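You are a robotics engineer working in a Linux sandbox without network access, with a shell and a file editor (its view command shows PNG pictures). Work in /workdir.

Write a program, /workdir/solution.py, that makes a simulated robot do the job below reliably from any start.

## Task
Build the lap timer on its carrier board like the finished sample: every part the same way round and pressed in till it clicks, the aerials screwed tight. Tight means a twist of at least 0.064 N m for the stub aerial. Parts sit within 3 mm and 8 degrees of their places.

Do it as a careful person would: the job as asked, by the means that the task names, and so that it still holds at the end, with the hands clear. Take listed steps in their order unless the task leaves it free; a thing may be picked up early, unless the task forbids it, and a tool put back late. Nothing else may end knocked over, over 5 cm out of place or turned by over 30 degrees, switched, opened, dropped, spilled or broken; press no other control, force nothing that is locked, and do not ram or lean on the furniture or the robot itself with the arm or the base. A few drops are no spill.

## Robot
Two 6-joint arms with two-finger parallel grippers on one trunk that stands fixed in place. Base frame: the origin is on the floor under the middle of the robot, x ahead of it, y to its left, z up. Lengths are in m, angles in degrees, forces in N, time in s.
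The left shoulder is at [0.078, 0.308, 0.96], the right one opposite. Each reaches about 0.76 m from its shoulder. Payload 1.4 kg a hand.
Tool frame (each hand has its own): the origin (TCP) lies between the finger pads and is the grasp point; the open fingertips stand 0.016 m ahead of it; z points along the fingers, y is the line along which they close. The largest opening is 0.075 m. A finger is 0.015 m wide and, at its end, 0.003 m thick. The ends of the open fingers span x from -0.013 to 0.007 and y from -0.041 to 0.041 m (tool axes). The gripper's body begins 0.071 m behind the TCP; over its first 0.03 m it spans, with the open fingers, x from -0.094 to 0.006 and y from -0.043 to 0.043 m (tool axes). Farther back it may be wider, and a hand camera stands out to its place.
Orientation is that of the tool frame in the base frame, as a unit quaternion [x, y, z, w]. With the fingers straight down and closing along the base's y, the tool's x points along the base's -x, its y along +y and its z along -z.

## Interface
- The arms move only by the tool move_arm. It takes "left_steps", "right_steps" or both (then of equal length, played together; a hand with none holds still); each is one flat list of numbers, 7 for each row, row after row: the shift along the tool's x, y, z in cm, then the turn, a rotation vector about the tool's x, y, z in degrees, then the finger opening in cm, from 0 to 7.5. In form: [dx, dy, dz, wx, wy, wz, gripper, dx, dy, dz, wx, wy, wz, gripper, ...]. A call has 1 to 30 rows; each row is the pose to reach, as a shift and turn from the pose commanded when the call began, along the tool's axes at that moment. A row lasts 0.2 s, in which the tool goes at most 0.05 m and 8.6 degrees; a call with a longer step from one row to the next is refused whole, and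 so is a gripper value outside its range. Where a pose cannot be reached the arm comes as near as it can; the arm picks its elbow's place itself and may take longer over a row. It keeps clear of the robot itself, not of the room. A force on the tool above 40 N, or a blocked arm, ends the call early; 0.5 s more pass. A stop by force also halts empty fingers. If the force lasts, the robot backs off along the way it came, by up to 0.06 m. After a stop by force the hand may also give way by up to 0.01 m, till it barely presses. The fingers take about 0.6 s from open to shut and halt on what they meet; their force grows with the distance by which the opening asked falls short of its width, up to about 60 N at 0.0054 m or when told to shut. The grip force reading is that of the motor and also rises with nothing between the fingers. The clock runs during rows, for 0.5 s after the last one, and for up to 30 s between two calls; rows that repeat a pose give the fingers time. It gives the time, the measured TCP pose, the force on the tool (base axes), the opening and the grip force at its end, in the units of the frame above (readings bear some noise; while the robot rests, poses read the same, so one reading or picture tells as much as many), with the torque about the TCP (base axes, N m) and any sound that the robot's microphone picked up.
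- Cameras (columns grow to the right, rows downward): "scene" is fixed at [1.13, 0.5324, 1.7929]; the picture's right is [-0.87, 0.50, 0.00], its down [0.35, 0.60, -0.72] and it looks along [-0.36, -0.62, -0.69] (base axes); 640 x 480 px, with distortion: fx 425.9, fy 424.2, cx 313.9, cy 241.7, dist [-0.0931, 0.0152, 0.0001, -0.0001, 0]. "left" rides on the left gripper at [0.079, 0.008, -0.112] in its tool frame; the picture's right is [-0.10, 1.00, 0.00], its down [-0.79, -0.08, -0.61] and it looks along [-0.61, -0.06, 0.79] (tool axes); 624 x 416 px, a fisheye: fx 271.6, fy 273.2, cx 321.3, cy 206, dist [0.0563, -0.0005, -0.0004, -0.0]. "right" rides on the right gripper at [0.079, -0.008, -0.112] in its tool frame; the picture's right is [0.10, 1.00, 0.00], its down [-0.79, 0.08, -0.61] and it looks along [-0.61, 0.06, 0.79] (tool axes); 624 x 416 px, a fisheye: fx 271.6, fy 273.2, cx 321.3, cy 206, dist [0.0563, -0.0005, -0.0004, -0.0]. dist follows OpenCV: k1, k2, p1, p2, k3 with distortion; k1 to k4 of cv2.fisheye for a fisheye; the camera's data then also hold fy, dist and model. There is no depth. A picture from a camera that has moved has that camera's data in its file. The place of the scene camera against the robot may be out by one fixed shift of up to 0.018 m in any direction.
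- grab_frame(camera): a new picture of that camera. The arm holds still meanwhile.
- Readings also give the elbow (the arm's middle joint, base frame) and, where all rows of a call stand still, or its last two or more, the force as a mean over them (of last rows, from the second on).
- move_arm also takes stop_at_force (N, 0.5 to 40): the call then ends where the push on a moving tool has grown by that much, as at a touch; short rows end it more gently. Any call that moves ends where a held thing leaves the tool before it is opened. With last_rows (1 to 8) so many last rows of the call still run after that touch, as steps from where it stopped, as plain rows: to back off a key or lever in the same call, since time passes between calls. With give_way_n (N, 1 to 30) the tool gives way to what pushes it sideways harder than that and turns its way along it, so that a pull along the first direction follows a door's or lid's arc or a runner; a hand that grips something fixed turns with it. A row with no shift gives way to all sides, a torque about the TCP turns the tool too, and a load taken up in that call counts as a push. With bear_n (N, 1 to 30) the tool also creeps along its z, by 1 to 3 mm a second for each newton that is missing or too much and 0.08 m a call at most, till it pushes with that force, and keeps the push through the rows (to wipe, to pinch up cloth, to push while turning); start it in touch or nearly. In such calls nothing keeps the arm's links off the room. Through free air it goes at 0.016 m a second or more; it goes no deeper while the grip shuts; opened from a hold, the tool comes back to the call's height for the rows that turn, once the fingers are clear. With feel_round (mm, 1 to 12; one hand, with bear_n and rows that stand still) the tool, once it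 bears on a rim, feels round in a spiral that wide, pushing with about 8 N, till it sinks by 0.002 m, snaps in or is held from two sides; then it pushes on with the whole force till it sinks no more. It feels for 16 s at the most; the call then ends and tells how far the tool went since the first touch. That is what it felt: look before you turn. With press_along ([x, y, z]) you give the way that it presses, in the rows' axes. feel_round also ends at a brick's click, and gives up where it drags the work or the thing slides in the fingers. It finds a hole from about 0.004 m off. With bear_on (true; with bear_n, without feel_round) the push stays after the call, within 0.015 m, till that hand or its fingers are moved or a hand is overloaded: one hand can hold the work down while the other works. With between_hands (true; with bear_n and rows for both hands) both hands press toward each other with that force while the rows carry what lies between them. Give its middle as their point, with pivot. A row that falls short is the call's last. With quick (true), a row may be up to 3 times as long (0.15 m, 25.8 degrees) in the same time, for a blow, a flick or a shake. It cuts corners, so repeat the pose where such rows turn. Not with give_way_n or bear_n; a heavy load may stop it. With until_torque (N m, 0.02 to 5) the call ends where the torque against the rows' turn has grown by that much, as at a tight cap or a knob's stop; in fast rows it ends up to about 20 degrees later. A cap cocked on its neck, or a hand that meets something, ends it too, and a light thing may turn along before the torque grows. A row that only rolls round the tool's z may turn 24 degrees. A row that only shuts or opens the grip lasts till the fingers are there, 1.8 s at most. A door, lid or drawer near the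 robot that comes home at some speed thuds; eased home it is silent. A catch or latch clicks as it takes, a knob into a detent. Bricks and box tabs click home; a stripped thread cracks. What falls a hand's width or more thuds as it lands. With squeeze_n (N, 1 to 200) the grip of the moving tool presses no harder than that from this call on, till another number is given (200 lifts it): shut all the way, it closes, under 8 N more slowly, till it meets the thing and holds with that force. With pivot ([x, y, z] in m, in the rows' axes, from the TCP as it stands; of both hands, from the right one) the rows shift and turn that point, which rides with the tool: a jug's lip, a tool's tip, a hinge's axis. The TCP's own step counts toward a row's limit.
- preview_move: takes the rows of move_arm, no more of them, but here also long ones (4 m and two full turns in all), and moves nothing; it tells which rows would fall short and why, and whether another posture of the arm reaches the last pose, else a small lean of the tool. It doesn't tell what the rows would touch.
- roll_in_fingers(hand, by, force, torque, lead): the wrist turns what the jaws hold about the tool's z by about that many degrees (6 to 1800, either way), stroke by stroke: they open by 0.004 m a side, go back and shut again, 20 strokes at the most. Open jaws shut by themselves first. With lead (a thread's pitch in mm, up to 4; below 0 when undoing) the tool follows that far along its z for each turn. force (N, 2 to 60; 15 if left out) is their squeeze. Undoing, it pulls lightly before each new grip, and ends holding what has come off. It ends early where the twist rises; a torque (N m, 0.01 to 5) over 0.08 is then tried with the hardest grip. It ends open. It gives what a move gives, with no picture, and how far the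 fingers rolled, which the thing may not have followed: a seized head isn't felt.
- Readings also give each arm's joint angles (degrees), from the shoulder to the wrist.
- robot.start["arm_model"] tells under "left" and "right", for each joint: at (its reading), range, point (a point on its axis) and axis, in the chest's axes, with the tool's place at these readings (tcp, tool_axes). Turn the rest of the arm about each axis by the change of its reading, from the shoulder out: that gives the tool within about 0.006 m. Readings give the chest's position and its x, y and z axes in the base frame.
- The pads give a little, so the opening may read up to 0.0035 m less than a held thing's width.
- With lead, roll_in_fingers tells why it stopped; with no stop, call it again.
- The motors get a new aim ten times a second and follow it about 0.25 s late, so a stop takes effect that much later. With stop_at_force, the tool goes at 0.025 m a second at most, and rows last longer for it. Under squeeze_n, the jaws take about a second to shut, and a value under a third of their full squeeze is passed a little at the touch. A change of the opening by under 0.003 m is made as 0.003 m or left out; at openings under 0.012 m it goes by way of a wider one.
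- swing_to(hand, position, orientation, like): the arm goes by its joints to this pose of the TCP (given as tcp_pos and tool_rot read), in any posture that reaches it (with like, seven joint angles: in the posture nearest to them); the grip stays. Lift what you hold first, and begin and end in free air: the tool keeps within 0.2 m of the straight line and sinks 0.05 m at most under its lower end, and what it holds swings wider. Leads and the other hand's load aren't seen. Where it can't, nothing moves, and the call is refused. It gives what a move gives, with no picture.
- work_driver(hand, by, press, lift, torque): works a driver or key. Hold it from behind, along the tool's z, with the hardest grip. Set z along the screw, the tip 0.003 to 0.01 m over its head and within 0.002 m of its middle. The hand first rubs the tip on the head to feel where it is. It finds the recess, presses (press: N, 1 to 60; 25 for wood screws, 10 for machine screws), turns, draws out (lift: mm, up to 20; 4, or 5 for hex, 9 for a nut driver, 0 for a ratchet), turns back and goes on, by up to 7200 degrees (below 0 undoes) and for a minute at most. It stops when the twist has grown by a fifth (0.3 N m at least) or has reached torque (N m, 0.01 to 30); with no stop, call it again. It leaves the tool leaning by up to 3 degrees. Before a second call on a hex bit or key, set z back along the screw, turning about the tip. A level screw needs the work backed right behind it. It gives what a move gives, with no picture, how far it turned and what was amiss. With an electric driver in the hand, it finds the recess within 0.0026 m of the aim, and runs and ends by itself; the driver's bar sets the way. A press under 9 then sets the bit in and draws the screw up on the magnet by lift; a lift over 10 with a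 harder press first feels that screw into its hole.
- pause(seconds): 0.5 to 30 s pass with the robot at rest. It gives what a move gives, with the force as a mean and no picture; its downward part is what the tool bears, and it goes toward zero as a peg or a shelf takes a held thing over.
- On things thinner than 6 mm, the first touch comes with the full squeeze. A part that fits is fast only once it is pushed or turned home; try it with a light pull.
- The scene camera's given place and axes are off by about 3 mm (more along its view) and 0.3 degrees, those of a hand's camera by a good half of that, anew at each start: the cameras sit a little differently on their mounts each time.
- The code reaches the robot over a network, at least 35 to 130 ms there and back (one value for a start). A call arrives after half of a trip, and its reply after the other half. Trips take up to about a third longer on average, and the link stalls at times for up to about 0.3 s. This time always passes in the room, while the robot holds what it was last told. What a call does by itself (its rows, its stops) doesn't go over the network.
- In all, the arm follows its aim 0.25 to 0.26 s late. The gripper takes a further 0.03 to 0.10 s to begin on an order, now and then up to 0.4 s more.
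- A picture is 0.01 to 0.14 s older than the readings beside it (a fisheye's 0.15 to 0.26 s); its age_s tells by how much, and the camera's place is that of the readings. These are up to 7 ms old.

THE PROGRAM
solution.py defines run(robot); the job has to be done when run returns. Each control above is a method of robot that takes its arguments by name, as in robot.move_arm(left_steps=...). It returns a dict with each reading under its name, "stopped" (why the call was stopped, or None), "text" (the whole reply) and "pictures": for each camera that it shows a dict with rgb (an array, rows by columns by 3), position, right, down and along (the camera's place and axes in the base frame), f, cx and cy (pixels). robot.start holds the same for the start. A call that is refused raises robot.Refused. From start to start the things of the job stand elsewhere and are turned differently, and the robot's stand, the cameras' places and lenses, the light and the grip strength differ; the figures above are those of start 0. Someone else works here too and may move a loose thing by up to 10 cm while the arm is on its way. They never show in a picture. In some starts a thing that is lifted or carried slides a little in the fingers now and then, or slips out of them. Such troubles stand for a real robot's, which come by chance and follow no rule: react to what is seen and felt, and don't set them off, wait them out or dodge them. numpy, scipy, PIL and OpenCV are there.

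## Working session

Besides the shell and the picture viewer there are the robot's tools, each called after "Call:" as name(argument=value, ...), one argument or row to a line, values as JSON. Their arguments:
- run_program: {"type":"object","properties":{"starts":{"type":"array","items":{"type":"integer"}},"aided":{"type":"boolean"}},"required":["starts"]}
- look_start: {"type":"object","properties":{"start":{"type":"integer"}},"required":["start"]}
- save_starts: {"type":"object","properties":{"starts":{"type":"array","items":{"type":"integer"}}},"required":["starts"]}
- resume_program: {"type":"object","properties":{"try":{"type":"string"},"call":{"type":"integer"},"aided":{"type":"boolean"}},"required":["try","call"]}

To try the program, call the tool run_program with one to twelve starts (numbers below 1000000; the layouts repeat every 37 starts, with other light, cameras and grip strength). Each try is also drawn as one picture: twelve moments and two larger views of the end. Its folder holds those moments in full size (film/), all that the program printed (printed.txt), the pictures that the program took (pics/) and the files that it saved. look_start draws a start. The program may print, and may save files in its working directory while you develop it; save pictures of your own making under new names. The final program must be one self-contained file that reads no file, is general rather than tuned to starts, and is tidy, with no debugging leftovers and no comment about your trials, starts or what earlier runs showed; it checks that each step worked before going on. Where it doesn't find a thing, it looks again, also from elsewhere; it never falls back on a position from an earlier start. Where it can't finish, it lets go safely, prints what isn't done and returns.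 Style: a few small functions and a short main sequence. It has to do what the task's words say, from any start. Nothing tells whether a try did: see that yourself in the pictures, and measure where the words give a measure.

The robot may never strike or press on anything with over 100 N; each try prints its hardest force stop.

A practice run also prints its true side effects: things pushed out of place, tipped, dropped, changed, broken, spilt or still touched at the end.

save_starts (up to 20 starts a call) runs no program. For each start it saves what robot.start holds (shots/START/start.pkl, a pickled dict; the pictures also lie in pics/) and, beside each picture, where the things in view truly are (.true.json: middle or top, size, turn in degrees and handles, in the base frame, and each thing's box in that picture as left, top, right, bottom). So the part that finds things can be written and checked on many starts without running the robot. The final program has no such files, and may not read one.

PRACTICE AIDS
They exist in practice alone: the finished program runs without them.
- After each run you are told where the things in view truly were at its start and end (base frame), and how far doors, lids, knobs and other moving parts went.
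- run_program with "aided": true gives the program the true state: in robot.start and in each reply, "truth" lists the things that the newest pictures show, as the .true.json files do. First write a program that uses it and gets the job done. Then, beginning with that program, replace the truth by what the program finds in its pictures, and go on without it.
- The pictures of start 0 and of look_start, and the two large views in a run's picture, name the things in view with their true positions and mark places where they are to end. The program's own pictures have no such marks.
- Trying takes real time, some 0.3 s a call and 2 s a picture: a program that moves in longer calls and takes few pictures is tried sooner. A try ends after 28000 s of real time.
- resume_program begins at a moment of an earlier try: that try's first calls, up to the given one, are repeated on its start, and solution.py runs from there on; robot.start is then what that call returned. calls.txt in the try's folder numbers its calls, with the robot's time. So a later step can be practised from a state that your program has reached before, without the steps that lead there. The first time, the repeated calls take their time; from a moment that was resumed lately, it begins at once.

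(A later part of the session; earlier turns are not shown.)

```bash
cd /workdir && ls -la . src dev && wc -l src/*.py dev/*.py && cat build.py
```

```text
.:
total 3972
drwxr-xr-x 12 agent agent    4096 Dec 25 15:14 .
drwxr-xr-x 22 root  root     4096 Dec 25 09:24 ..
drwx------  3 agent agent    4096 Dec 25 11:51 .config
drwxr-xr-x  2 agent agent    4096 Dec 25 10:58 __pycache__
-rw-r--r--  1 agent agent    1775 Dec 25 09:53 ba.py
-rw-r--r--  1 agent agent    1857 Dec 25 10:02 bmodel.py
-rw-r--r--  1 agent agent    1374 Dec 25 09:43 boards.json
-rw-r--r--  1 agent agent     363 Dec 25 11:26 build.py
-rw-r--r--  1 agent agent   47662 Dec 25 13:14 cams.pkl
-rw-r--r--  1 agent agent    1180 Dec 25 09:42 common_dev.py
-rw-r--r--  1 agent agent   11202 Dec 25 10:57 core.py
drwxr-xr-x  2 agent agent    4096 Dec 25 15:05 dev
-rw-r--r--  1 agent agent    3630 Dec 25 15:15 dl.py
-rw-r--r--  1 agent agent    1199 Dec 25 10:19 dv.py
-rw-r--r--  1 agent agent     303 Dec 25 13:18 ed.py
-rw-r--r--  1 agent agent 1519724 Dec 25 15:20 ev.pkl
-rw-r--r--  1 agent agent    3760 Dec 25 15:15 ev.py
-rw-r--r--  1 agent agent 1912884 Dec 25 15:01 ev2.pkl
-rw-r--r--  1 agent agent    2378 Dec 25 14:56 ev2.py
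-rw-r--r--  1 agent agent    5980 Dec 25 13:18 fake.py
-rw-r--r--  1 agent agent   68498 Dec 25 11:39 fits.pkl
-rw-r--r--  1 agent agent   84683 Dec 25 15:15 lib.py
-rw-r--r--  1 agent agent     887 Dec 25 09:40 mont.py
drwxr-xr-x  3 agent agent    4096 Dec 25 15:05 old
-rw-r--r--  1 agent agent   49241 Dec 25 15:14 p.out
drwxr-xr-x  2 agent agent    4096 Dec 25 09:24 pics
-rw-r--r--  1 agent agent    2507 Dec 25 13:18 pl.py
-rw-r--r--  1 agent agent    3945 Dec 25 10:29 pm0.py
drwxr-xr-x 59 agent agent    4096 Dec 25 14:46 runs
-rw-r--r--  1 agent agent     457 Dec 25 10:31 sh.py
drwxr-xr-x 39 agent agent    4096 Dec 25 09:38 shots
-rwxr-xr-x  1 agent agent     797 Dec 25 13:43 sm.sh
-rw-r--r--  1 agent agent   84683 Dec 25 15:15 solution.py
drwxr-xr-x  2 agent agent    4096 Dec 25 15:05 src
drwxr-xr-x  3 agent agent    4096 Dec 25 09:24 start0
-rw-r--r--  1 agent agent  113198 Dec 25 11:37 survey.pkl
-rw-r--r--  1 agent agent    1175 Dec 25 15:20 t1.py
-rw-r--r--  1 agent agent    1103 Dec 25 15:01 t2.py
-rw-r--r--  1 agent agent    1511 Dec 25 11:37 t3.py
-rw-r--r--  1 agent agent     703 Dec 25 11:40 t4.py
-rw-r--r--  1 agent agent     172 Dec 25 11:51 t5.py
-rwxr-xr-x  1 agent agent     343 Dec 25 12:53 tr.sh
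-rw-r--r--  1 agent agent       0 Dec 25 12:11 trace.txt
drwxr-xr-x  2 agent agent    4096 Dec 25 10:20 v
-rw-r--r--  1 agent agent    8474 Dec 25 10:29 vis.py

dev:
total 36
drwxr-xr-x  2 agent agent 4096 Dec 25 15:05 .
drwxr-xr-x 12 agent agent 4096 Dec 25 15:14 ..
-rw-r--r--  1 agent agent 7371 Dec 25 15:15 hooks.py
-rw-r--r--  1 agent agent  587 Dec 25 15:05 survey.py
-rw-r--r--  1 agent agent 2765 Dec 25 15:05 x1.py
-rw-r--r--  1 agent agent 3268 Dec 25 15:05 x2.py
-rw-r--r--  1 agent agent 3675 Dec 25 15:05 x3.py
-rw-r--r--  1 agent agent 1857 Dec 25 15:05 x4.py

src:
total 112
drwxr-xr-x  2 agent agent  4096 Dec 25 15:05 .
drwxr-xr-x 12 agent agent  4096 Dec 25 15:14 ..
-rw-r--r--  1 agent agent  4398 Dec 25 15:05 a_geometry.py
-rw-r--r--  1 agent agent  9006 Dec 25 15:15 b_models.py
-rw-r--r--  1 agent agent 15430 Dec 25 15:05 c_vision.py
-rw-r--r--  1 agent agent 15346 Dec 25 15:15 d_detect.py
-rw-r--r--  1 agent agent 16611 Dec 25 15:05 e_arm.py
-rw-r--r--  1 agent agent  8676 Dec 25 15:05 f_plan.py
-rw-r--r--  1 agent agent  5158 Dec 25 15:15 g_bench.py
-rw-r--r--  1 agent agent 10058 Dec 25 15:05 h_job.py
   128 src/a_geometry.py
   151 src/b_models.py
   291 src/c_vision.py
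   277 src/d_detect.py
   305 src/e_arm.py
   155 src/f_plan.py
    95 src/g_bench.py
   208 src/h_job.py
    93 dev/hooks.py
    10 dev/survey.py
    47 dev/x1.py
    54 dev/x2.py
    62 dev/x3.py
    29 dev/x4.py
  1905 total
"""build.py [extra dev file ...]: concatenates src/*.py (+ dev files) into solution.py; lib.py = src only"""
import sys,glob
src=''.join(open(f).read() for f in sorted(glob.glob('/workdir/src/*.py')))
src=src.rstrip('\n')+'\n'
open('/workdir/lib.py','w').write(src)
open('/workdir/solution.py','w').write(src+''.join('\n\n'+open(f).read() for f in sys.argv[1:]))
```

```bash
cd /workdir && cat src/a_*.py src/b_*.py
```

```text
"""Builds the lap timer on its carrier board.

Lengths are in mm and angles in degrees. Poses are 4 x 4 matrices in the carrier's frame:
x away from the robot, y to its left, z up from the top of the carrier's circuit board.
"""
from contextlib import suppress
from dataclasses import dataclass
from functools import cache, cached_property

import cv2
import numpy as np
from scipy.ndimage import map_coordinates, maximum_filter1d
from scipy.optimize import least_squares
from scipy.spatial import ConvexHull
from scipy.spatial.transform import Rotation

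cv2.setNumThreads(1)
inv, norm, F32 = np.linalg.inv, np.linalg.norm, np.float32
UP = np.array([0, 0, 1.0])


class Trouble(Exception):
    """A step did not work."""


# ---------------------------------------------------------------- poses and convex solids

def at(x=0.0, y=0.0, z=0.0):
    """A shift. Arrays give a stack of poses."""
    shift = np.stack(np.broadcast_arrays(x, y, z), -1)
    pose = np.tile(np.eye(4), shift.shape[:-1] + (1, 1))
    pose[..., :3, 3] = shift
    return pose


def turn(axis, angle):
    """A turn about 'x', 'y' or 'z'. Arrays give a stack of poses."""
    a, b = {'x': (1, 2), 'y': (2, 0), 'z': (0, 1)}[axis]
    angle = np.radians(angle)
    pose = np.tile(np.eye(4), np.shape(angle) + (1, 1))
    pose[..., a, a] = pose[..., b, b] = np.cos(angle)
    pose[..., b, a] = np.sin(angle)
    pose[..., a, b] = -np.sin(angle)
    return pose


def frame(axes, origin):
    pose = at(*origin)
    pose[:3, :3] = axes
    return pose


def step(change):
    """The pose of a shift and a rotation vector."""
    return frame(Rotation.from_rotvec(change[3:], degrees=True).as_matrix(), change[:3])


def gap(a, b):
    """The shift and rotation vector that lead from pose a to pose b, in the axes of a."""
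    d = inv(a) @ b
    return np.concatenate([d[..., :3, 3], Rotation.from_matrix(d[..., :3, :3]).as_rotvec(degrees=True)], -1)


def spread(*deviations, pose=np.eye(4)):
    """The inverse covariance of a body's steps, from the deviations along the axes of a pose on the body."""
    flow = gap(pose, np.array([step(d) for d in np.eye(6) * 1e-3]) @ pose).T * 1e3 / np.c_[list(deviations)]
    return flow.T @ flow


def put(pose, points):
    return np.asarray(points) @ pose[:3, :3].T + pose[:3, 3]


def origin(pose):
    return pose[..., :3, 3]


def facing(eye, point):
    """The pose at a point whose z runs along the line of sight and whose x is level."""
    along = point - origin(eye)
    across = np.cross(along, [.01, 0, 1])
    axes = np.stack([across, np.cross(along, across), along], 1)
    return frame(axes / norm(axes, axis=0), point)


@dataclass(eq=False)
class Solid:
    """The points p with normals @ p <= offsets; each face has a colour."""
    normals: np.ndarray
    offsets: np.ndarray
    corners: np.ndarray
    colours: np.ndarray


def moved(pose, solids):
    turned = [s.normals @ pose[:3, :3].T for s in solids]
    return [Solid(n, s.offsets + n @ origin(pose), put(pose, s.corners), s.colours) for s, n in zip(solids, turned)]


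def prism(outline, low, high, side, top=None, bottom=None):
    edges = np.roll(outline, -1, 0) - outline
    out = edges[:, ::-1] * [1, -1] / norm(edges, axis=1, keepdims=True)
    normals = np.r_[[[0, 0, 1], [0, 0, -1]], np.pad(out, ((0, 0), (0, 1)))]
    offsets = np.r_[high, -low, (out * outline).sum(1)]
    if np.abs(edges).max() > 30:  # long edges bulge in a fisheye picture
        outline = np.concatenate([outline + edges * share for share in np.arange(0, 1, .1)])
    corners = np.concatenate([np.c_[outline, np.full(len(outline), z)] for z in (low, high)])
    return Solid(normals, offsets, corners, np.array([top or side, bottom or side] + [side] * len(out), F32))


def box(x, y, length, width, *rest, **colours):
    return prism(np.array([[1, 1], [-1, 1], [-1, -1], [1, -1]]) * [length / 2, width / 2] + [x, y], *rest, **colours)


def rod(x, y, diameter, *rest, sides=16, **colours):
    angles = (np.arange(sides) + .5) * 2 * np.pi / sides
    return prism(np.c_[np.cos(angles), np.sin(angles)] * diameter / 2 + [x, y], *rest, **colours)


def hull(points, colour):
    planes = np.unique(ConvexHull(points).equations.round(5), axis=0)
    return Solid(planes[:, :3], -planes[:, 3], np.array(points), np.array([colour] * len(planes), F32))


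def corners(solids):
    return np.concatenate([s.corners for s in solids])


# ---------------------------------------------------------------- the carrier, the bench, the parts, the hand

BLACK, DARK, GREY, SILVER, WHITE = (28, 28, 30), (38, 36, 38), (120, 120, 120), (180, 180, 182), (195, 195, 196)
RED, GREEN, GOLD, BOARD = (190, 48, 42), (70, 180, 86), (165, 130, 52), (42, 92, 60)
ORANGE, YELLOW, BRICK, MAROON = (204, 106, 55), (182, 150, 38), (135, 38, 30), (95, 16, 14)
PURPLE, NAVY, BLUE, STEEL = (88, 52, 135), (28, 52, 115), (66, 132, 175), (138, 136, 142)
WOOD, PINK, PLANK, SLATE = (183, 155, 106), (197, 140, 158), (173, 149, 116), (130, 130, 132)
CARRIER_HEIGHT = 771.6
BENCH = -11.6
ROWS = (-81, -27, 27, 81)


def socket(x, y, length, width, low=0.0):
    walls = [box(x + s * (length - 1.5) / 2, y, 1.5, width, low, low + 6.8, GREY, WHITE) for s in (1, -1)]
    walls += [box(x, y + s * (width - 1.5) / 2, length - 3, 1.5, low, low + 6.8, GREY, WHITE) for s in (1, -1)]
    for wall in walls:
        wall.colours[wall.normals[:, :2] @ (wall.corners.mean(0)[:2] - [x, y]) < -.5] = 74
    return walls + [box(x, y, length - 1.5, width - 1.5, low, low + .3, (45, 45, 45))]


def legend(x, y, length, width, colour=(115, 150, 132)):
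    return [box(x, y, length, width, 0, .05, colour)]


def bay(x, y, length, width, spacing, far, near):
    """The two sockets of a module and the print round them."""
    solids = socket(x + spacing, y, 8.05, far + 3.6) + socket(x - spacing, y, 8.05, near + 3.6)
    for s in (1, -1):
        solids += legend(x + s * (length + 3) / 2, y, .6, width + 3, WHITE)
        solids += legend(x, y + s * (width + 3) / 2, length + 3, .6, WHITE)
    return solids + legend(x, y, 4.5, min(width - 3, 29))


def carrier():
    solids = [box(0, 0, 140.6, 219.6, -2, 0, BOARD), box(0, 0, 146.3, 225.6, BENCH, -2, (68, 70, 84))]
    for y in ROWS:
        solids += bay(30, y, 28, 24, 10, 18, 11)
        solids += [rod(58, y, 11, 0, 5.9, GOLD, sides=6), rod(58, y, 5.5, 0, 10.8, GOLD, sides=10)]
    solids += bay(-32, 4, 48, 22, 19, 16, 10) + bay(-10, -44, 26, 40, 9, 26, 14) + bay(-10, -93, 24, 20, 8, 15, 9)
    solids += socket(58, 54, 12.6, 14.6) + socket(58, -54, 13.6, 13.6)
    for y, colour in ((-32, RED), (-61, GREEN)):
        solids += [box(-50, y, 11.8, 11.8, 0, 4.8, colour), rod(-50, y, 3.9, 0, 8.5, DARK, sides=8)]
    solids += [box(-50, -93, 12.8, 12.8, 0, 6.7, (100, 98, 108)), rod(-50, -93, 6, 0, 16, GREY, sides=10)]
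    for x in (-14, -50):
        solids += [box(x, 68, 19, 72, 0, 1.8, DARK), box(x, 33.6, 19, 3.2, 0, 13.8, DARK, RED),
                   box(x, 102.4, 19, 3.2, 0, 13.8, DARK),
                   box(x, 53.2, 2.3, 9.6, 0, 1.9, RED), box(x, 53.2, 9.6, 2.3, 0, 1.9, RED)]
        solids += [box(x + a, 68 + b, 2.7, 7.6, 0, 10.8, DARK) for a in (10.9, -10.9) for b in (23.7, -23.7)]
    solids += [rod(x, y, 6, 0, 1.5, GREY, sides=8) for x in (66, -66) for y in (105.5, -105.5)]
    for words in ((45, 54, 4, 15), (45, -54, 3.5, 19), (-62, -32, 5, 18), (-62, -61, 4.5, 19), (-64, -91, 5, 19),
                  (-66, 67, 4.5, 52)):
        solids += legend(*words)
    return solids


def module(length, width, spacing, far, near, colour, strip):
    """A module's two headers, its board and its white strip, which marks the +x end."""
    x, along, across = strip
    return [box(spacing, 0, 4.5, far, 0, 6.4, BLACK), box(-spacing, 0, 4.5, near, 0, 6.4, BLACK),
            box(0, 0, length, width, 6.4, 8, colour), box(x, 0, along, across, 6.4, 8.2, WHITE)]


@dataclass(eq=False)
class Kind:
    """A sort of part. Its origin is the middle of its underside; a cell's is its minus end."""
    name: str
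    solids: list
    seats: list       # its poses on the finished board
    size: tuple
    symmetry: int     # how many turns about z look and fit alike
    holds: tuple      # heights at which it may be gripped
    floor: float      # how low the fingertips may reach on it when it goes in
    rim: float        # how far over its seat it rests when it misses
    lean: tuple       # how far it is tipped along x and y to hook an edge into its socket; below 0 if it has the hole
    round: bool = True

    @cached_property
    def bulk(self):
        """Points all through it, about its middle."""
        points = (np.indices((11, 11, 11)).reshape(3, -1).T - 5) / 11 * self.size
        inside = [((points + [0, 0, self.size[2] / 2]) @ s.normals.T <= s.offsets).all(1) for s in self.solids]
        return points[np.any(inside, 0)]


LOGGER_SOCKETS = socket(8, 0, 8.05, 17.7, 8.1) + socket(-8, 0, 8.05, 11.7, 8.1)
FINS = [box(-3, y * 3.53, 17.2, 1.15, 8, 16, MAROON, BRICK) for y in range(-2, 3)]
RECEIVER = Kind('video receiver', module(28, 24, 10, 18, 11, BLACK, (11.66, 3.3, 20))
                + [box(-2.05, 0, 21.3, 22.1, 8, 15, SILVER), box(4.4, 0, 5, 17, 8, 15.1, ORANGE)],
                [at(30, y) for y in ROWS], (28, 24, 15), 1, (7.2,), .8, 6.8, (8, 4), False)
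PROCESSOR = Kind('processor', module(48, 22, 19, 16, 10, BOARD, (19, 4.15, 16.4)) + LOGGER_SOCKETS
                 + [box(-20.1, 0, 6.8, 8.3, 8, 10.8, STEEL), box(.4, 0, 8.7, 8.7, 8, 9, BLACK)],
                 [at(-32, 4)], (48, 22, 14.9), 1, (7.2,), .8, 6.8, (7, 4), False)
LOGGER = Kind('logger', module(24, 22, 8, 15, 9, PURPLE, (9.3, 3.3, 18.7))
              + [box(-2.16, 0, 16.5, 20.8, 8, 13, STEEL), box(-2, 0, 11, 13.1, 8, 13.1, PURPLE)],
              [at(-32, 4, 8.1)], (24, 22, 13), 1, (7.2,), .8, 6.8, (8, 4), False)
DISPLAY = Kind('display', module(26, 40, 9, 26, 14, NAVY, (10.6, 3.1, 28.5)) + [box(-2.3, 0, 20, 38.9, 8, 14, BLACK)],
               [at(-10, -44)], (26, 40, 14), 1, (7.2,), .8, 6.8, (8, 4), False)
POWER = Kind('power module', module(24, 20, 8, 15, 9, BRICK, (9.1, 3.3, 16.6)) + FINS + [box(-3, 0, 17.2, 14, 8, 10, MAROON)],
             [at(-10, -93)], (24, 20, 16), 1, (7.2,), .8, 6.8, (8, 4), False)
BUZZER = Kind('buzzer', [box(0, 0, 10, 10, 0, 6.8, BLACK), rod(0, 0, 16, 6.8, 17, DARK), rod(0, 0, 3.3, 7, 17.1, GREY)],
              [at(58, -54)], (16, 16, 17), 4, (13.7,), 7.5, 6.8, (6, 6))
FUSE = Kind('fuse', [box(0, 0, 9, 11, 0, 6.8, DARK), box(0, 0, 12, 14, 6.8, 20, YELLOW),
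                     box(0, 0, 7.3, 9.6, 19, 20.1, WHITE)],
            [at(58, 54)], (12, 14, 20), 2, (14.5,), 7.5, 6.8, (6, 6), False)
CELL = Kind('cell', [rod(0, 0, 18, 0, 53.9, BLUE), rod(0, 0, 18.1, 53.9, 64.2, RED), rod(0, 0, 7, 60, 65.5, SILVER)],
            [at(x, 100.5, 10.8) @ turn('x', 90) for x in (-14, -50)], (18, 18, 65), 24, (32.5,), -1, 12, (0, 4))
AERIAL = Kind('stub aerial', [rod(0, 0, 11.4, 0, 8.15, GOLD), rod(0, 0, 5.5, -.1, 5, BLACK),
                              rod(0, 0, 13, 8.15, 47.6, DARK), rod(0, 0, 7.5, 40, 50, DARK)],
              [at(58, y, 5.9) for y in ROWS], (13, 13, 50), 24, (26, 37), 10, 4.9, (-4, -4))
STOP_CAP, START_CAP = (Kind(name, [rod(0, 0, 15, 0, 11, colour), rod(0, 0, 4.4, -.1, 5, BLACK)],
                            [at(-50, y, 4.8)], (15, 15, 11), 24, (7,), -1, 3.7, (-5, -5))
                       for name, colour, y in (('red key cap', RED, -32), ('green key cap', GREEN, -61)))
KNOB = Kind('menu knob', [rod(0, 0, 20, 0, 16, (165, 152, 140), (152, 150, 154)), rod(0, 0, 6.5, -.1, 5, BLACK)],
            [at(-50, -93, 8)], (20, 20, 16), 24, (9,), -1, 8, (-5, -5))
KINDS = (FUSE, BUZZER, AERIAL, RECEIVER, POWER, DISPLAY, PROCESSOR, LOGGER, CELL, KNOB, START_CAP, STOP_CAP)


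def kit_tray():
    solids = [box(-38, 234, 203, 168, 0, 10, PLANK)] + [rod(42, y, 5, 0, 16, SILVER) for y in (168, 212, 256, 300)]
    for x in (-16, -68):
        solids += [box(x, 234, 18.5, 64, 0, 12, PLANK)]
        solids += [box(x + a, 234 + b, 2.6, 8, 0, 21, PLANK) for a in (10.7, -10.7) for b in (24, -24)]
    return moved(at(z=BENCH), solids)


CARRIER = carrier()
TABLE = box(20.5, -176, 400, 1050, -32, BENCH, (90, 60, 45), WOOD)
LEDGE = box(20.5, 449, 400, 200, -50, -32, SLATE)  # the lower table at the bench's left end
MAT = [box(-77.5, -290, 128, 280, BENCH, BENCH + 6, PINK)]
TRAY = kit_tray()
SAMPLE = moved(at(97.4, -300.2, -1.5), CARRIER + [s for k in KINDS for seat in k.seats for s in moved(seat, k.solids)])
SIGN = [rod(168, -143, 72, BENCH, 2, DARK), box(170, -143, 30, 110, BENCH, 130, DARK)]
SCALE, DRONE = box(180, 250, 172, 152, BENCH, 8, DARK), box(200, -520, 190, 170, BENCH, 90, DARK)
BIN = box(60, 450, 394, 146, -32, -2, DARK)
FIXTURES = SAMPLE + SIGN + [SCALE, DRONE, BIN]

# Cross-sections of a finger from tip to root: tool z, front x, back x, thickness.
FINGER = np.array([(16, 5, -6, 3), (-13, 6.6, -30.7, 7), (-38, 7, -55, 17), (-48, 7, -95, 23), (-71, 7, -95, 24)])


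def finger_rings(opening, side):
    return np.array([[(x, side * (opening / 2 + y), z) for x, y in ((front, .4), (front, t), (back, t), (back, .5))]
                     for z, front, back, t in FINGER])


def hand_solids(opening):
    rings = [finger_rings(opening, side) for side in (1, -1)]
    pieces = [hull(np.r_[r[i], r[i + 1]], DARK) for i in range(len(FINGER) - 1) for r in rings]
    return pieces + [box(-44, 0, 100, 86, -101, -69, DARK)]
```

```bash
cd /workdir && cat src/c_*.py
```

```text
# ---------------------------------------------------------------- drawing solids and fitting them to pictures

SIDE_LIGHT = (.72, .66, .6)


def blur(image, sigma):
    return cv2.GaussianBlur(image, (0, 0), sigma)


def grow(image, pixels):
    return cv2.dilate(image, cv2.getStructuringElement(cv2.MORPH_ELLIPSE, (2 * pixels + 1,) * 2))


def tones(rgb):
    """Brightness and two colour differences, all logarithmic."""
    return np.log(np.asarray(rgb, F32) + 15) @ np.array([[.33, .9, .45], [.34, -.9, .45], [.33, 0, -.9]], F32)


def mean4(samples):
    return (samples[:, :, 0] + samples[:, :, 1] + samples[:, :, 2] + samples[:, :, 3]) * F32(.25)


class Lens:
    """A hand's fisheye, with four sample rays through each pixel."""

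    def __init__(self, picture):
        self.focal = np.array([picture['f'], picture['fy']])
        self.centre = np.array([picture['cx'], picture['cy']])
        self.dist = picture['dist']
        self.size = np.array(picture['rgb'].shape[1::-1])
        pixels = np.stack(np.meshgrid(*map(np.arange, self.size)), -1)
        samples = pixels[:, :, None] + np.array([[-1, -3], [3, -1], [1, 3], [-3, 1]]) / 8
        self.rays = np.ascontiguousarray(np.moveaxis(self.ray(samples), -1, 0), F32)
        self.lit = norm((pixels - self.centre) / self.focal, axis=-1) < 1.15

    def bend(self, angle):
        return angle * np.polyval([*self.dist[3::-1], 1], angle ** 2)

    def pixel(self, points):
        off = np.hypot(points[..., 0], points[..., 1]) + 1e-9
        return points[..., :2] * (self.bend(np.arctan2(off, points[..., 2])) / off)[..., None] * self.focal + self.centre

    def ray(self, pixels):
        flat = (pixels - self.centre) / self.focal
        off = norm(flat, axis=-1, keepdims=True) + 1e-12
        angles = np.linspace(0, 1.6, 3000)
        angle = np.interp(off, self.bend(angles), angles)
        return np.concatenate([flat / off * np.sin(angle), np.cos(angle)], -1)

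    def window(self, points, pad):
        pixels = self.pixel(points)
        low = np.clip(pixels.min(0) - pad, 0, self.size - 8).astype(int)
        high = np.clip(pixels.max(0) + pad, low + 8, self.size).astype(int)
        return np.s_[low[1]:high[1], low[0]:high[0]]


class Drawing:
    """Bodies, each (solids, pose in the camera's frame), as a lens sees them within a window."""

    def __init__(self, lens, bodies, window):
        self.rays = lens.rays[(slice(None), *window)]
        self.face = np.zeros(self.rays.shape[1:], np.int32)
        self.nearness = np.zeros(self.rays.shape[1:], F32)
        faces, count = [np.array([[-1, *WOOD, 0, 0, 0]])], 1
        for body, (solids, pose) in enumerate(bodies):
            eye = origin(inv(pose))
            pixels = lens.pixel(put(pose, corners(solids))) - [window[1].start, window[0].start]
            firsts = np.cumsum([0] + [len(s.corners) for s in solids[:-1]])
            lows = np.maximum(np.minimum.reduceat(pixels, firsts) - 1, 0).astype(int)
            highs = np.minimum(np.maximum.reduceat(pixels, firsts) + 2.5, self.face.shape[1::-1]).astype(int)
            for solid, (left, top), (right, bottom) in zip(solids, lows, highs):
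                if right > left and bottom > top:
                    self.cast(solid.normals @ pose[:3, :3].T, solid.offsets - solid.normals @ eye,
                              np.s_[top:bottom, left:right], count)
                count += len(solid.offsets)
            colours = np.concatenate([s.colours for s in solids])
            faces.append(np.c_[np.full(len(colours), body), colours, np.concatenate([s.normals for s in solids])])
        faces = np.concatenate(faces)
        self.body, self.colours, self.normals = faces[:, 0], faces[:, 1:4].astype(F32), faces[:, 4:]

    def cast(self, normals, distances, part, first):
        front = np.flatnonzero(distances < 0)
        if len(front):
            cuts = (normals / distances[:, None]).astype(F32) @ self.rays[(slice(None), *part)].reshape(3, -1)
            entry, nearness = cuts[front].min(0), self.nearness[part]
            hit = (entry > cuts[distances >= 0].max(0)) & (entry > nearness.ravel())
            nearness[hit.reshape(nearness.shape)] = entry[hit]
            self.face[part][hit.reshape(nearness.shape)] = first + front[cuts[front][:, hit].argmin(0)]

    def paint(self, image, usable, sigma, palette):
        """The drawing in the colours that suit the picture: one for each sort of face, shaded on large ones."""
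        sorts = np.unique(np.c_[self.body, self.colours, np.round(self.normals * 1.4)], axis=0, return_inverse=True)[1]
        sort = sorts.ravel()[self.face]
        if palette is None:
            palette = np.zeros((sorts.max() + 1, 3), F32)
            palette[sorts.ravel()] = self.colours
            inside, outside = usable & (sort.min(2) > 0), usable & (sort.max(2) == 0)
            if inside.any():
                palette *= np.clip(image[inside].mean(0) / mean4(palette[sort])[inside].mean(0), .6, 1.8).mean()
            if outside.any():
                palette[0] = np.median(image[outside], 0)
        seen = sort[usable].ravel()
        counts = np.bincount(seen, minlength=len(palette))
        covers = [blur(mean4((sort == k).astype(F32)), sigma) for k in sorted({0, *np.flatnonzero(counts > 12000)})]

        def painted():
            drawn = blur(mean4(palette[sort]), sigma)
            rest = image - drawn
            for cover in covers:
                pure = cover ** 4 * usable
                drawn += (cover / (blur(pure, 5 * sigma) + .01))[..., None] * blur(rest * pure[..., None], 5 * sigma)
            return drawn

        rest = np.clip(image - painted(), -50, 50)[usable]
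        sums = np.stack([np.bincount(seen, np.repeat(rest[:, c], 4), len(palette)) for c in range(3)], 1)
        palette = palette + (sums / (counts[:, None] + 20)).astype(F32)
        return painted(), palette


@dataclass
class View:
    """A hand camera's picture with the camera's pose, the jaws' opening and the joints' readings."""
    rgb: np.ndarray
    lens: Lens
    camera: np.ndarray
    mount: np.ndarray
    opening: float
    joints: np.ndarray
    information: np.ndarray = None  # what the carrier tells of the camera's pose, where it shows

    def __post_init__(self):
        self.hand = hand_solids(self.opening)
        self.clear = self.beside(self.hand)
        self.beyond_tips = self.beside(self.hand[4:])

    def beside(self, solids):
        """The pixels that these pieces of the hand leave free."""
        hidden = np.zeros(self.rgb.shape[:2], np.uint8)
        for solid in solids:
            outline = self.lens.pixel(put(inv(self.mount), solid.corners)).round().astype(np.int32)
            cv2.fillConvexPoly(hidden, cv2.convexHull(outline), 1)
        hidden[int(self.lens.pixel(put(inv(self.mount), [6, 0, -66]))[1]):] = 1
        return (grow(hidden, 3) == 0) & self.lens.lit

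    @property
    def tool(self):
        return self.camera @ inv(self.mount)

    def pixel(self, points):
        return self.lens.pixel(put(inv(self.camera), points))

    def shows(self, solids):
        columns, rows = self.pixel(corners(solids)).T
        return map_coordinates(np.uint8(self.clear), [rows, columns], order=0).mean() > .85


def edge_equations(view, bodies, sigma, palette, usable):
    """Normal equations for the step of the first body that brings its drawn edges onto the picture's."""
    solids, pose = bodies[0]
    window = view.lens.window(put(pose, corners(solids)), 8)
    drawing, usable = Drawing(view.lens, bodies, window), usable[window]
    image = blur(view.rgb[window].astype(F32), np.sqrt(sigma ** 2 - .45))
    drawn, palette = drawing.paint(image, usable, sigma, palette)
    body = drawing.body[drawing.face]
    own, other = (cv2.dilate(np.where(mine, drawing.nearness, 0).max(2), None, iterations=int(sigma + more))
                  for mine, more in ((body == 0, .6), (body > 0, 1.2)))
    slope = np.stack([cv2.Sobel(drawn, -1, a, 1 - a, scale=1 / 8) for a in (1, 0)], -1)
    edge = usable & (own > other * .985) & ((slope ** 2).sum((2, 3)) > 9)
    if edge.sum() < 20:
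        return np.zeros((6, 6)), np.zeros(6), palette, 0.0
    points = put(inv(pose), drawing.rays[:, edge].mean(2).T / own[edge][:, None])
    pixels = view.lens.pixel(put(pose, points))
    flow = np.stack([view.lens.pixel(put(pose @ step(d), points)) - pixels for d in np.eye(6) * 1e-3], -1) * 1e3
    rest = image - drawn
    trust = 1 / (1 + blur((rest ** 2).sum(2), 1.5)[edge] / 500)
    weight = trust / (60 * sigma)
    rows = (slope[edge] @ flow * weight[:, None, None]).reshape(-1, 6)
    return rows.T @ rows, -rows.T @ (rest[edge] * weight[:, None]).ravel(), palette, float((trust ** 2).mean())


def align(view, solids, pose, guess, prior, others=(), sigmas=(2, 2, 1.3, 1.3, .9, .9, .9)):
    """Refines a body's pose. The prior is the guess's inverse covariance, in the body's axes.

    Gives the pose, the information that the picture adds and how well the edges agree (0 to 1).
    """
    eye, palette = inv(view.camera), None
    others = [(view.hand[:4], inv(view.mount))] + [(s, eye @ p) for s, p in others]
    for sigma in sigmas:
        matrix, pull, palette, agreement = edge_equations(view, [(solids, eye @ pose), *others], sigma, palette,
                                                          view.beyond_tips)
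        pose = pose @ step(np.linalg.solve(matrix + prior, pull + prior @ gap(pose, guess)))
    return pose, matrix, agreement


def match_patches(view, solids, reach, size):
    """Corrects the camera's pose roughly by seeking patches of the drawn solids. Gives how many agree."""
    lens, pose = view.lens, inv(view.camera)
    window = lens.window(put(pose, corners(solids)), 4)
    drawing = Drawing(lens, [(solids, pose)], window)
    drawn = blur(mean4(drawing.colours[drawing.face]), 1.2)
    image = cv2.copyMakeBorder(blur(view.rgb.astype(F32), 1), *[reach] * 4, cv2.BORDER_REPLICATE)
    drawn, image = drawn - blur(drawn, 5), (image - blur(image, 5))[window[0].start:, window[1].start:]
    points, pixels = [], []
    for y in range(0, drawn.shape[0] - size + 1, size // 2):
        for x in range(0, drawn.shape[1] - size + 1, size // 2):
            patch, middle = np.s_[y:y + size, x:x + size], (y + size // 2, x + size // 2)
            if drawing.face[middle].min() and view.clear[window][patch].mean() > .85 and drawn[patch].std() > 8:
                field_of_search = image[y:y + size + 2 * reach, x:x + size + 2 * reach]
                _, best, _, place = cv2.minMaxLoc(cv2.matchTemplate(field_of_search, drawn[patch], cv2.TM_CCOEFF_NORMED))
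                pixel = np.array([window[1].start + middle[1], window[0].start + middle[0]])
                if best > .45:
                    points.append(put(view.camera, lens.ray(pixel) / drawing.nearness[middle].mean()))
                    pixels.append(pixel + place - reach)
    if len(points) < 5:
        return 0

    def misses(change):
        return lens.pixel(put(pose @ step(change), points)) - pixels

    change = np.zeros(6)
    for scale in (reach / 4, 1.5):
        change = least_squares(lambda c: np.r_[misses(c).ravel(), c * np.repeat([.07, .3], 3)], change,
                               loss='cauchy', f_scale=scale).x
    view.camera = inv(pose @ step(change))
    return int((norm(misses(change), axis=1) < 2.5).sum())


def register(view, solids, others=(), reaches=(16,), doubt=3.0):
    """Fixes the camera's pose by the carrier in its picture. Gives the fit's information, or None."""
    before = view.camera
    agreeing = min(match_patches(view, solids, reach, 24 + reach // 3) for reach in reaches)
    start, view.camera = before @ inv(view.camera), before
    if agreeing < 10:
        return None
    prior = spread(*[doubt] * 3, *[doubt / 4] * 3, pose=before)
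    pose, information, _ = align(view, solids, start, np.eye(4), prior, others, (1.5, 1.1, .9, .9))
    view.camera = inv(pose) @ before
    return information


def likeness(view, solids, pose, scenery, reach=0):
    """How well the drawn body correlates with the picture where it fits best, and the pose that puts it there."""
    eye = inv(view.camera)
    window = view.lens.window(put(eye @ pose, corners(solids)), 4)
    bodies = [(solids, eye @ pose), (view.hand[:4], inv(view.mount))] + [(s, eye @ p) for s, p in scenery]
    drawing = Drawing(view.lens, bodies, window)
    upward = np.where(drawing.body == 0, drawing.normals @ pose[2, :3], drawing.normals[:, 2]).clip(0, 1)[:, None]
    drawn = tones(blur(mean4((drawing.colours * (SIDE_LIGHT + upward * np.subtract(1, SIDE_LIGHT)))[drawing.face]), 1))
    own = grow(np.uint8((drawing.body[drawing.face] == 0).any(2)), 3).astype(F32) * view.clear[window]
    wider = tuple(slice(part.start, part.stop + 2 * reach) for part in window)
    seen, usable = (cv2.copyMakeBorder(image, *[reach] * 4, cv2.BORDER_CONSTANT)[wider]
                    for image in (tones(blur(view.rgb.astype(F32), .6)), view.clear.astype(F32)))

    def total(image, template):
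        return cv2.matchTemplate(usable * image, own * template, cv2.TM_CCORR).astype(float)

    count, products, powers = total(1, 1) + 1e-3, 0, np.zeros((2, 1, 1))
    for a, b in zip(np.moveaxis(seen - seen.mean((0, 1)), -1, 0), np.moveaxis(drawn - drawn.mean((0, 1)), -1, 0)):
        sums = total(a, 1), total(1, b)
        products = products + total(a, b) - sums[0] * sums[1] / count
        powers = powers + np.array([total(a * a, 1), total(1, b * b)]) - np.square(sums) / count
    scores = products / np.sqrt(np.abs(powers.prod(0)) + 1) * np.minimum(count / (.7 * own.sum() + 1), 1)
    row, column = np.unravel_index(scores.argmax(), scores.shape)
    middle = put(eye @ pose, corners(solids).mean(0))
    shift = view.lens.ray(view.lens.pixel(middle) + [column - reach, row - reach]) * norm(middle) - middle
    return scores.max(), at(*view.camera[:3, :3] @ shift) @ pose


def finger_offset(view, mount):
    """Where the TCP is in the camera's frame, from the edges of the open fingers."""
    grey, eye = blur(view.rgb.astype(F32).mean(2), .7), inv(mount)
    z, across, rows = np.arange(14, -37, -2.), np.arange(-9, 9.01, .1), []
    front, back, thick = (np.interp(-z, -FINGER[:, 0], column) for column in FINGER.T[1:])
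    for side in (1, -1):
        outer = np.c_[front, side * (view.opening / 2 + thick), z]
        inner = np.c_[back, np.full(len(z), side * (view.opening / 2 + .5)), z][:11]
        for edge, way in ((put(eye, outer), side), (put(eye, inner), -side)):
            pixels = view.lens.pixel(edge)
            normal = np.gradient(pixels, axis=0)[:, ::-1] * [1, -1]
            normal *= np.sign(normal[:, :1]) * way / norm(normal, axis=1, keepdims=True)
            lines = pixels[:, None] + normal[:, None] * across[:, None]
            shade = map_coordinates(grey, [lines[..., 1], lines[..., 0]])
            rise = (shade[:, 10:] - shade[:, :-10]) / (shade[:, :-10] + 20)
            rise *= np.minimum.accumulate(shade, 1)[:, :-10] < 70
            flow = [((view.lens.pixel(edge + d) - pixels) * normal).sum(1) * 10 for d in np.eye(3) * .1]
            rows.append(np.stack([across[5:-5][rise.argmax(1)], *flow], 1) * np.clip(rise.max(1) / .4, 0, 1)[:, None])
    rows = np.concatenate(rows)
    fit = least_squares(lambda x: np.r_[rows[:, 1:] @ x - rows[:, 0], x * .15], np.zeros(3), loss='cauchy', f_scale=.4)
    return origin(eye) + fit.x
```

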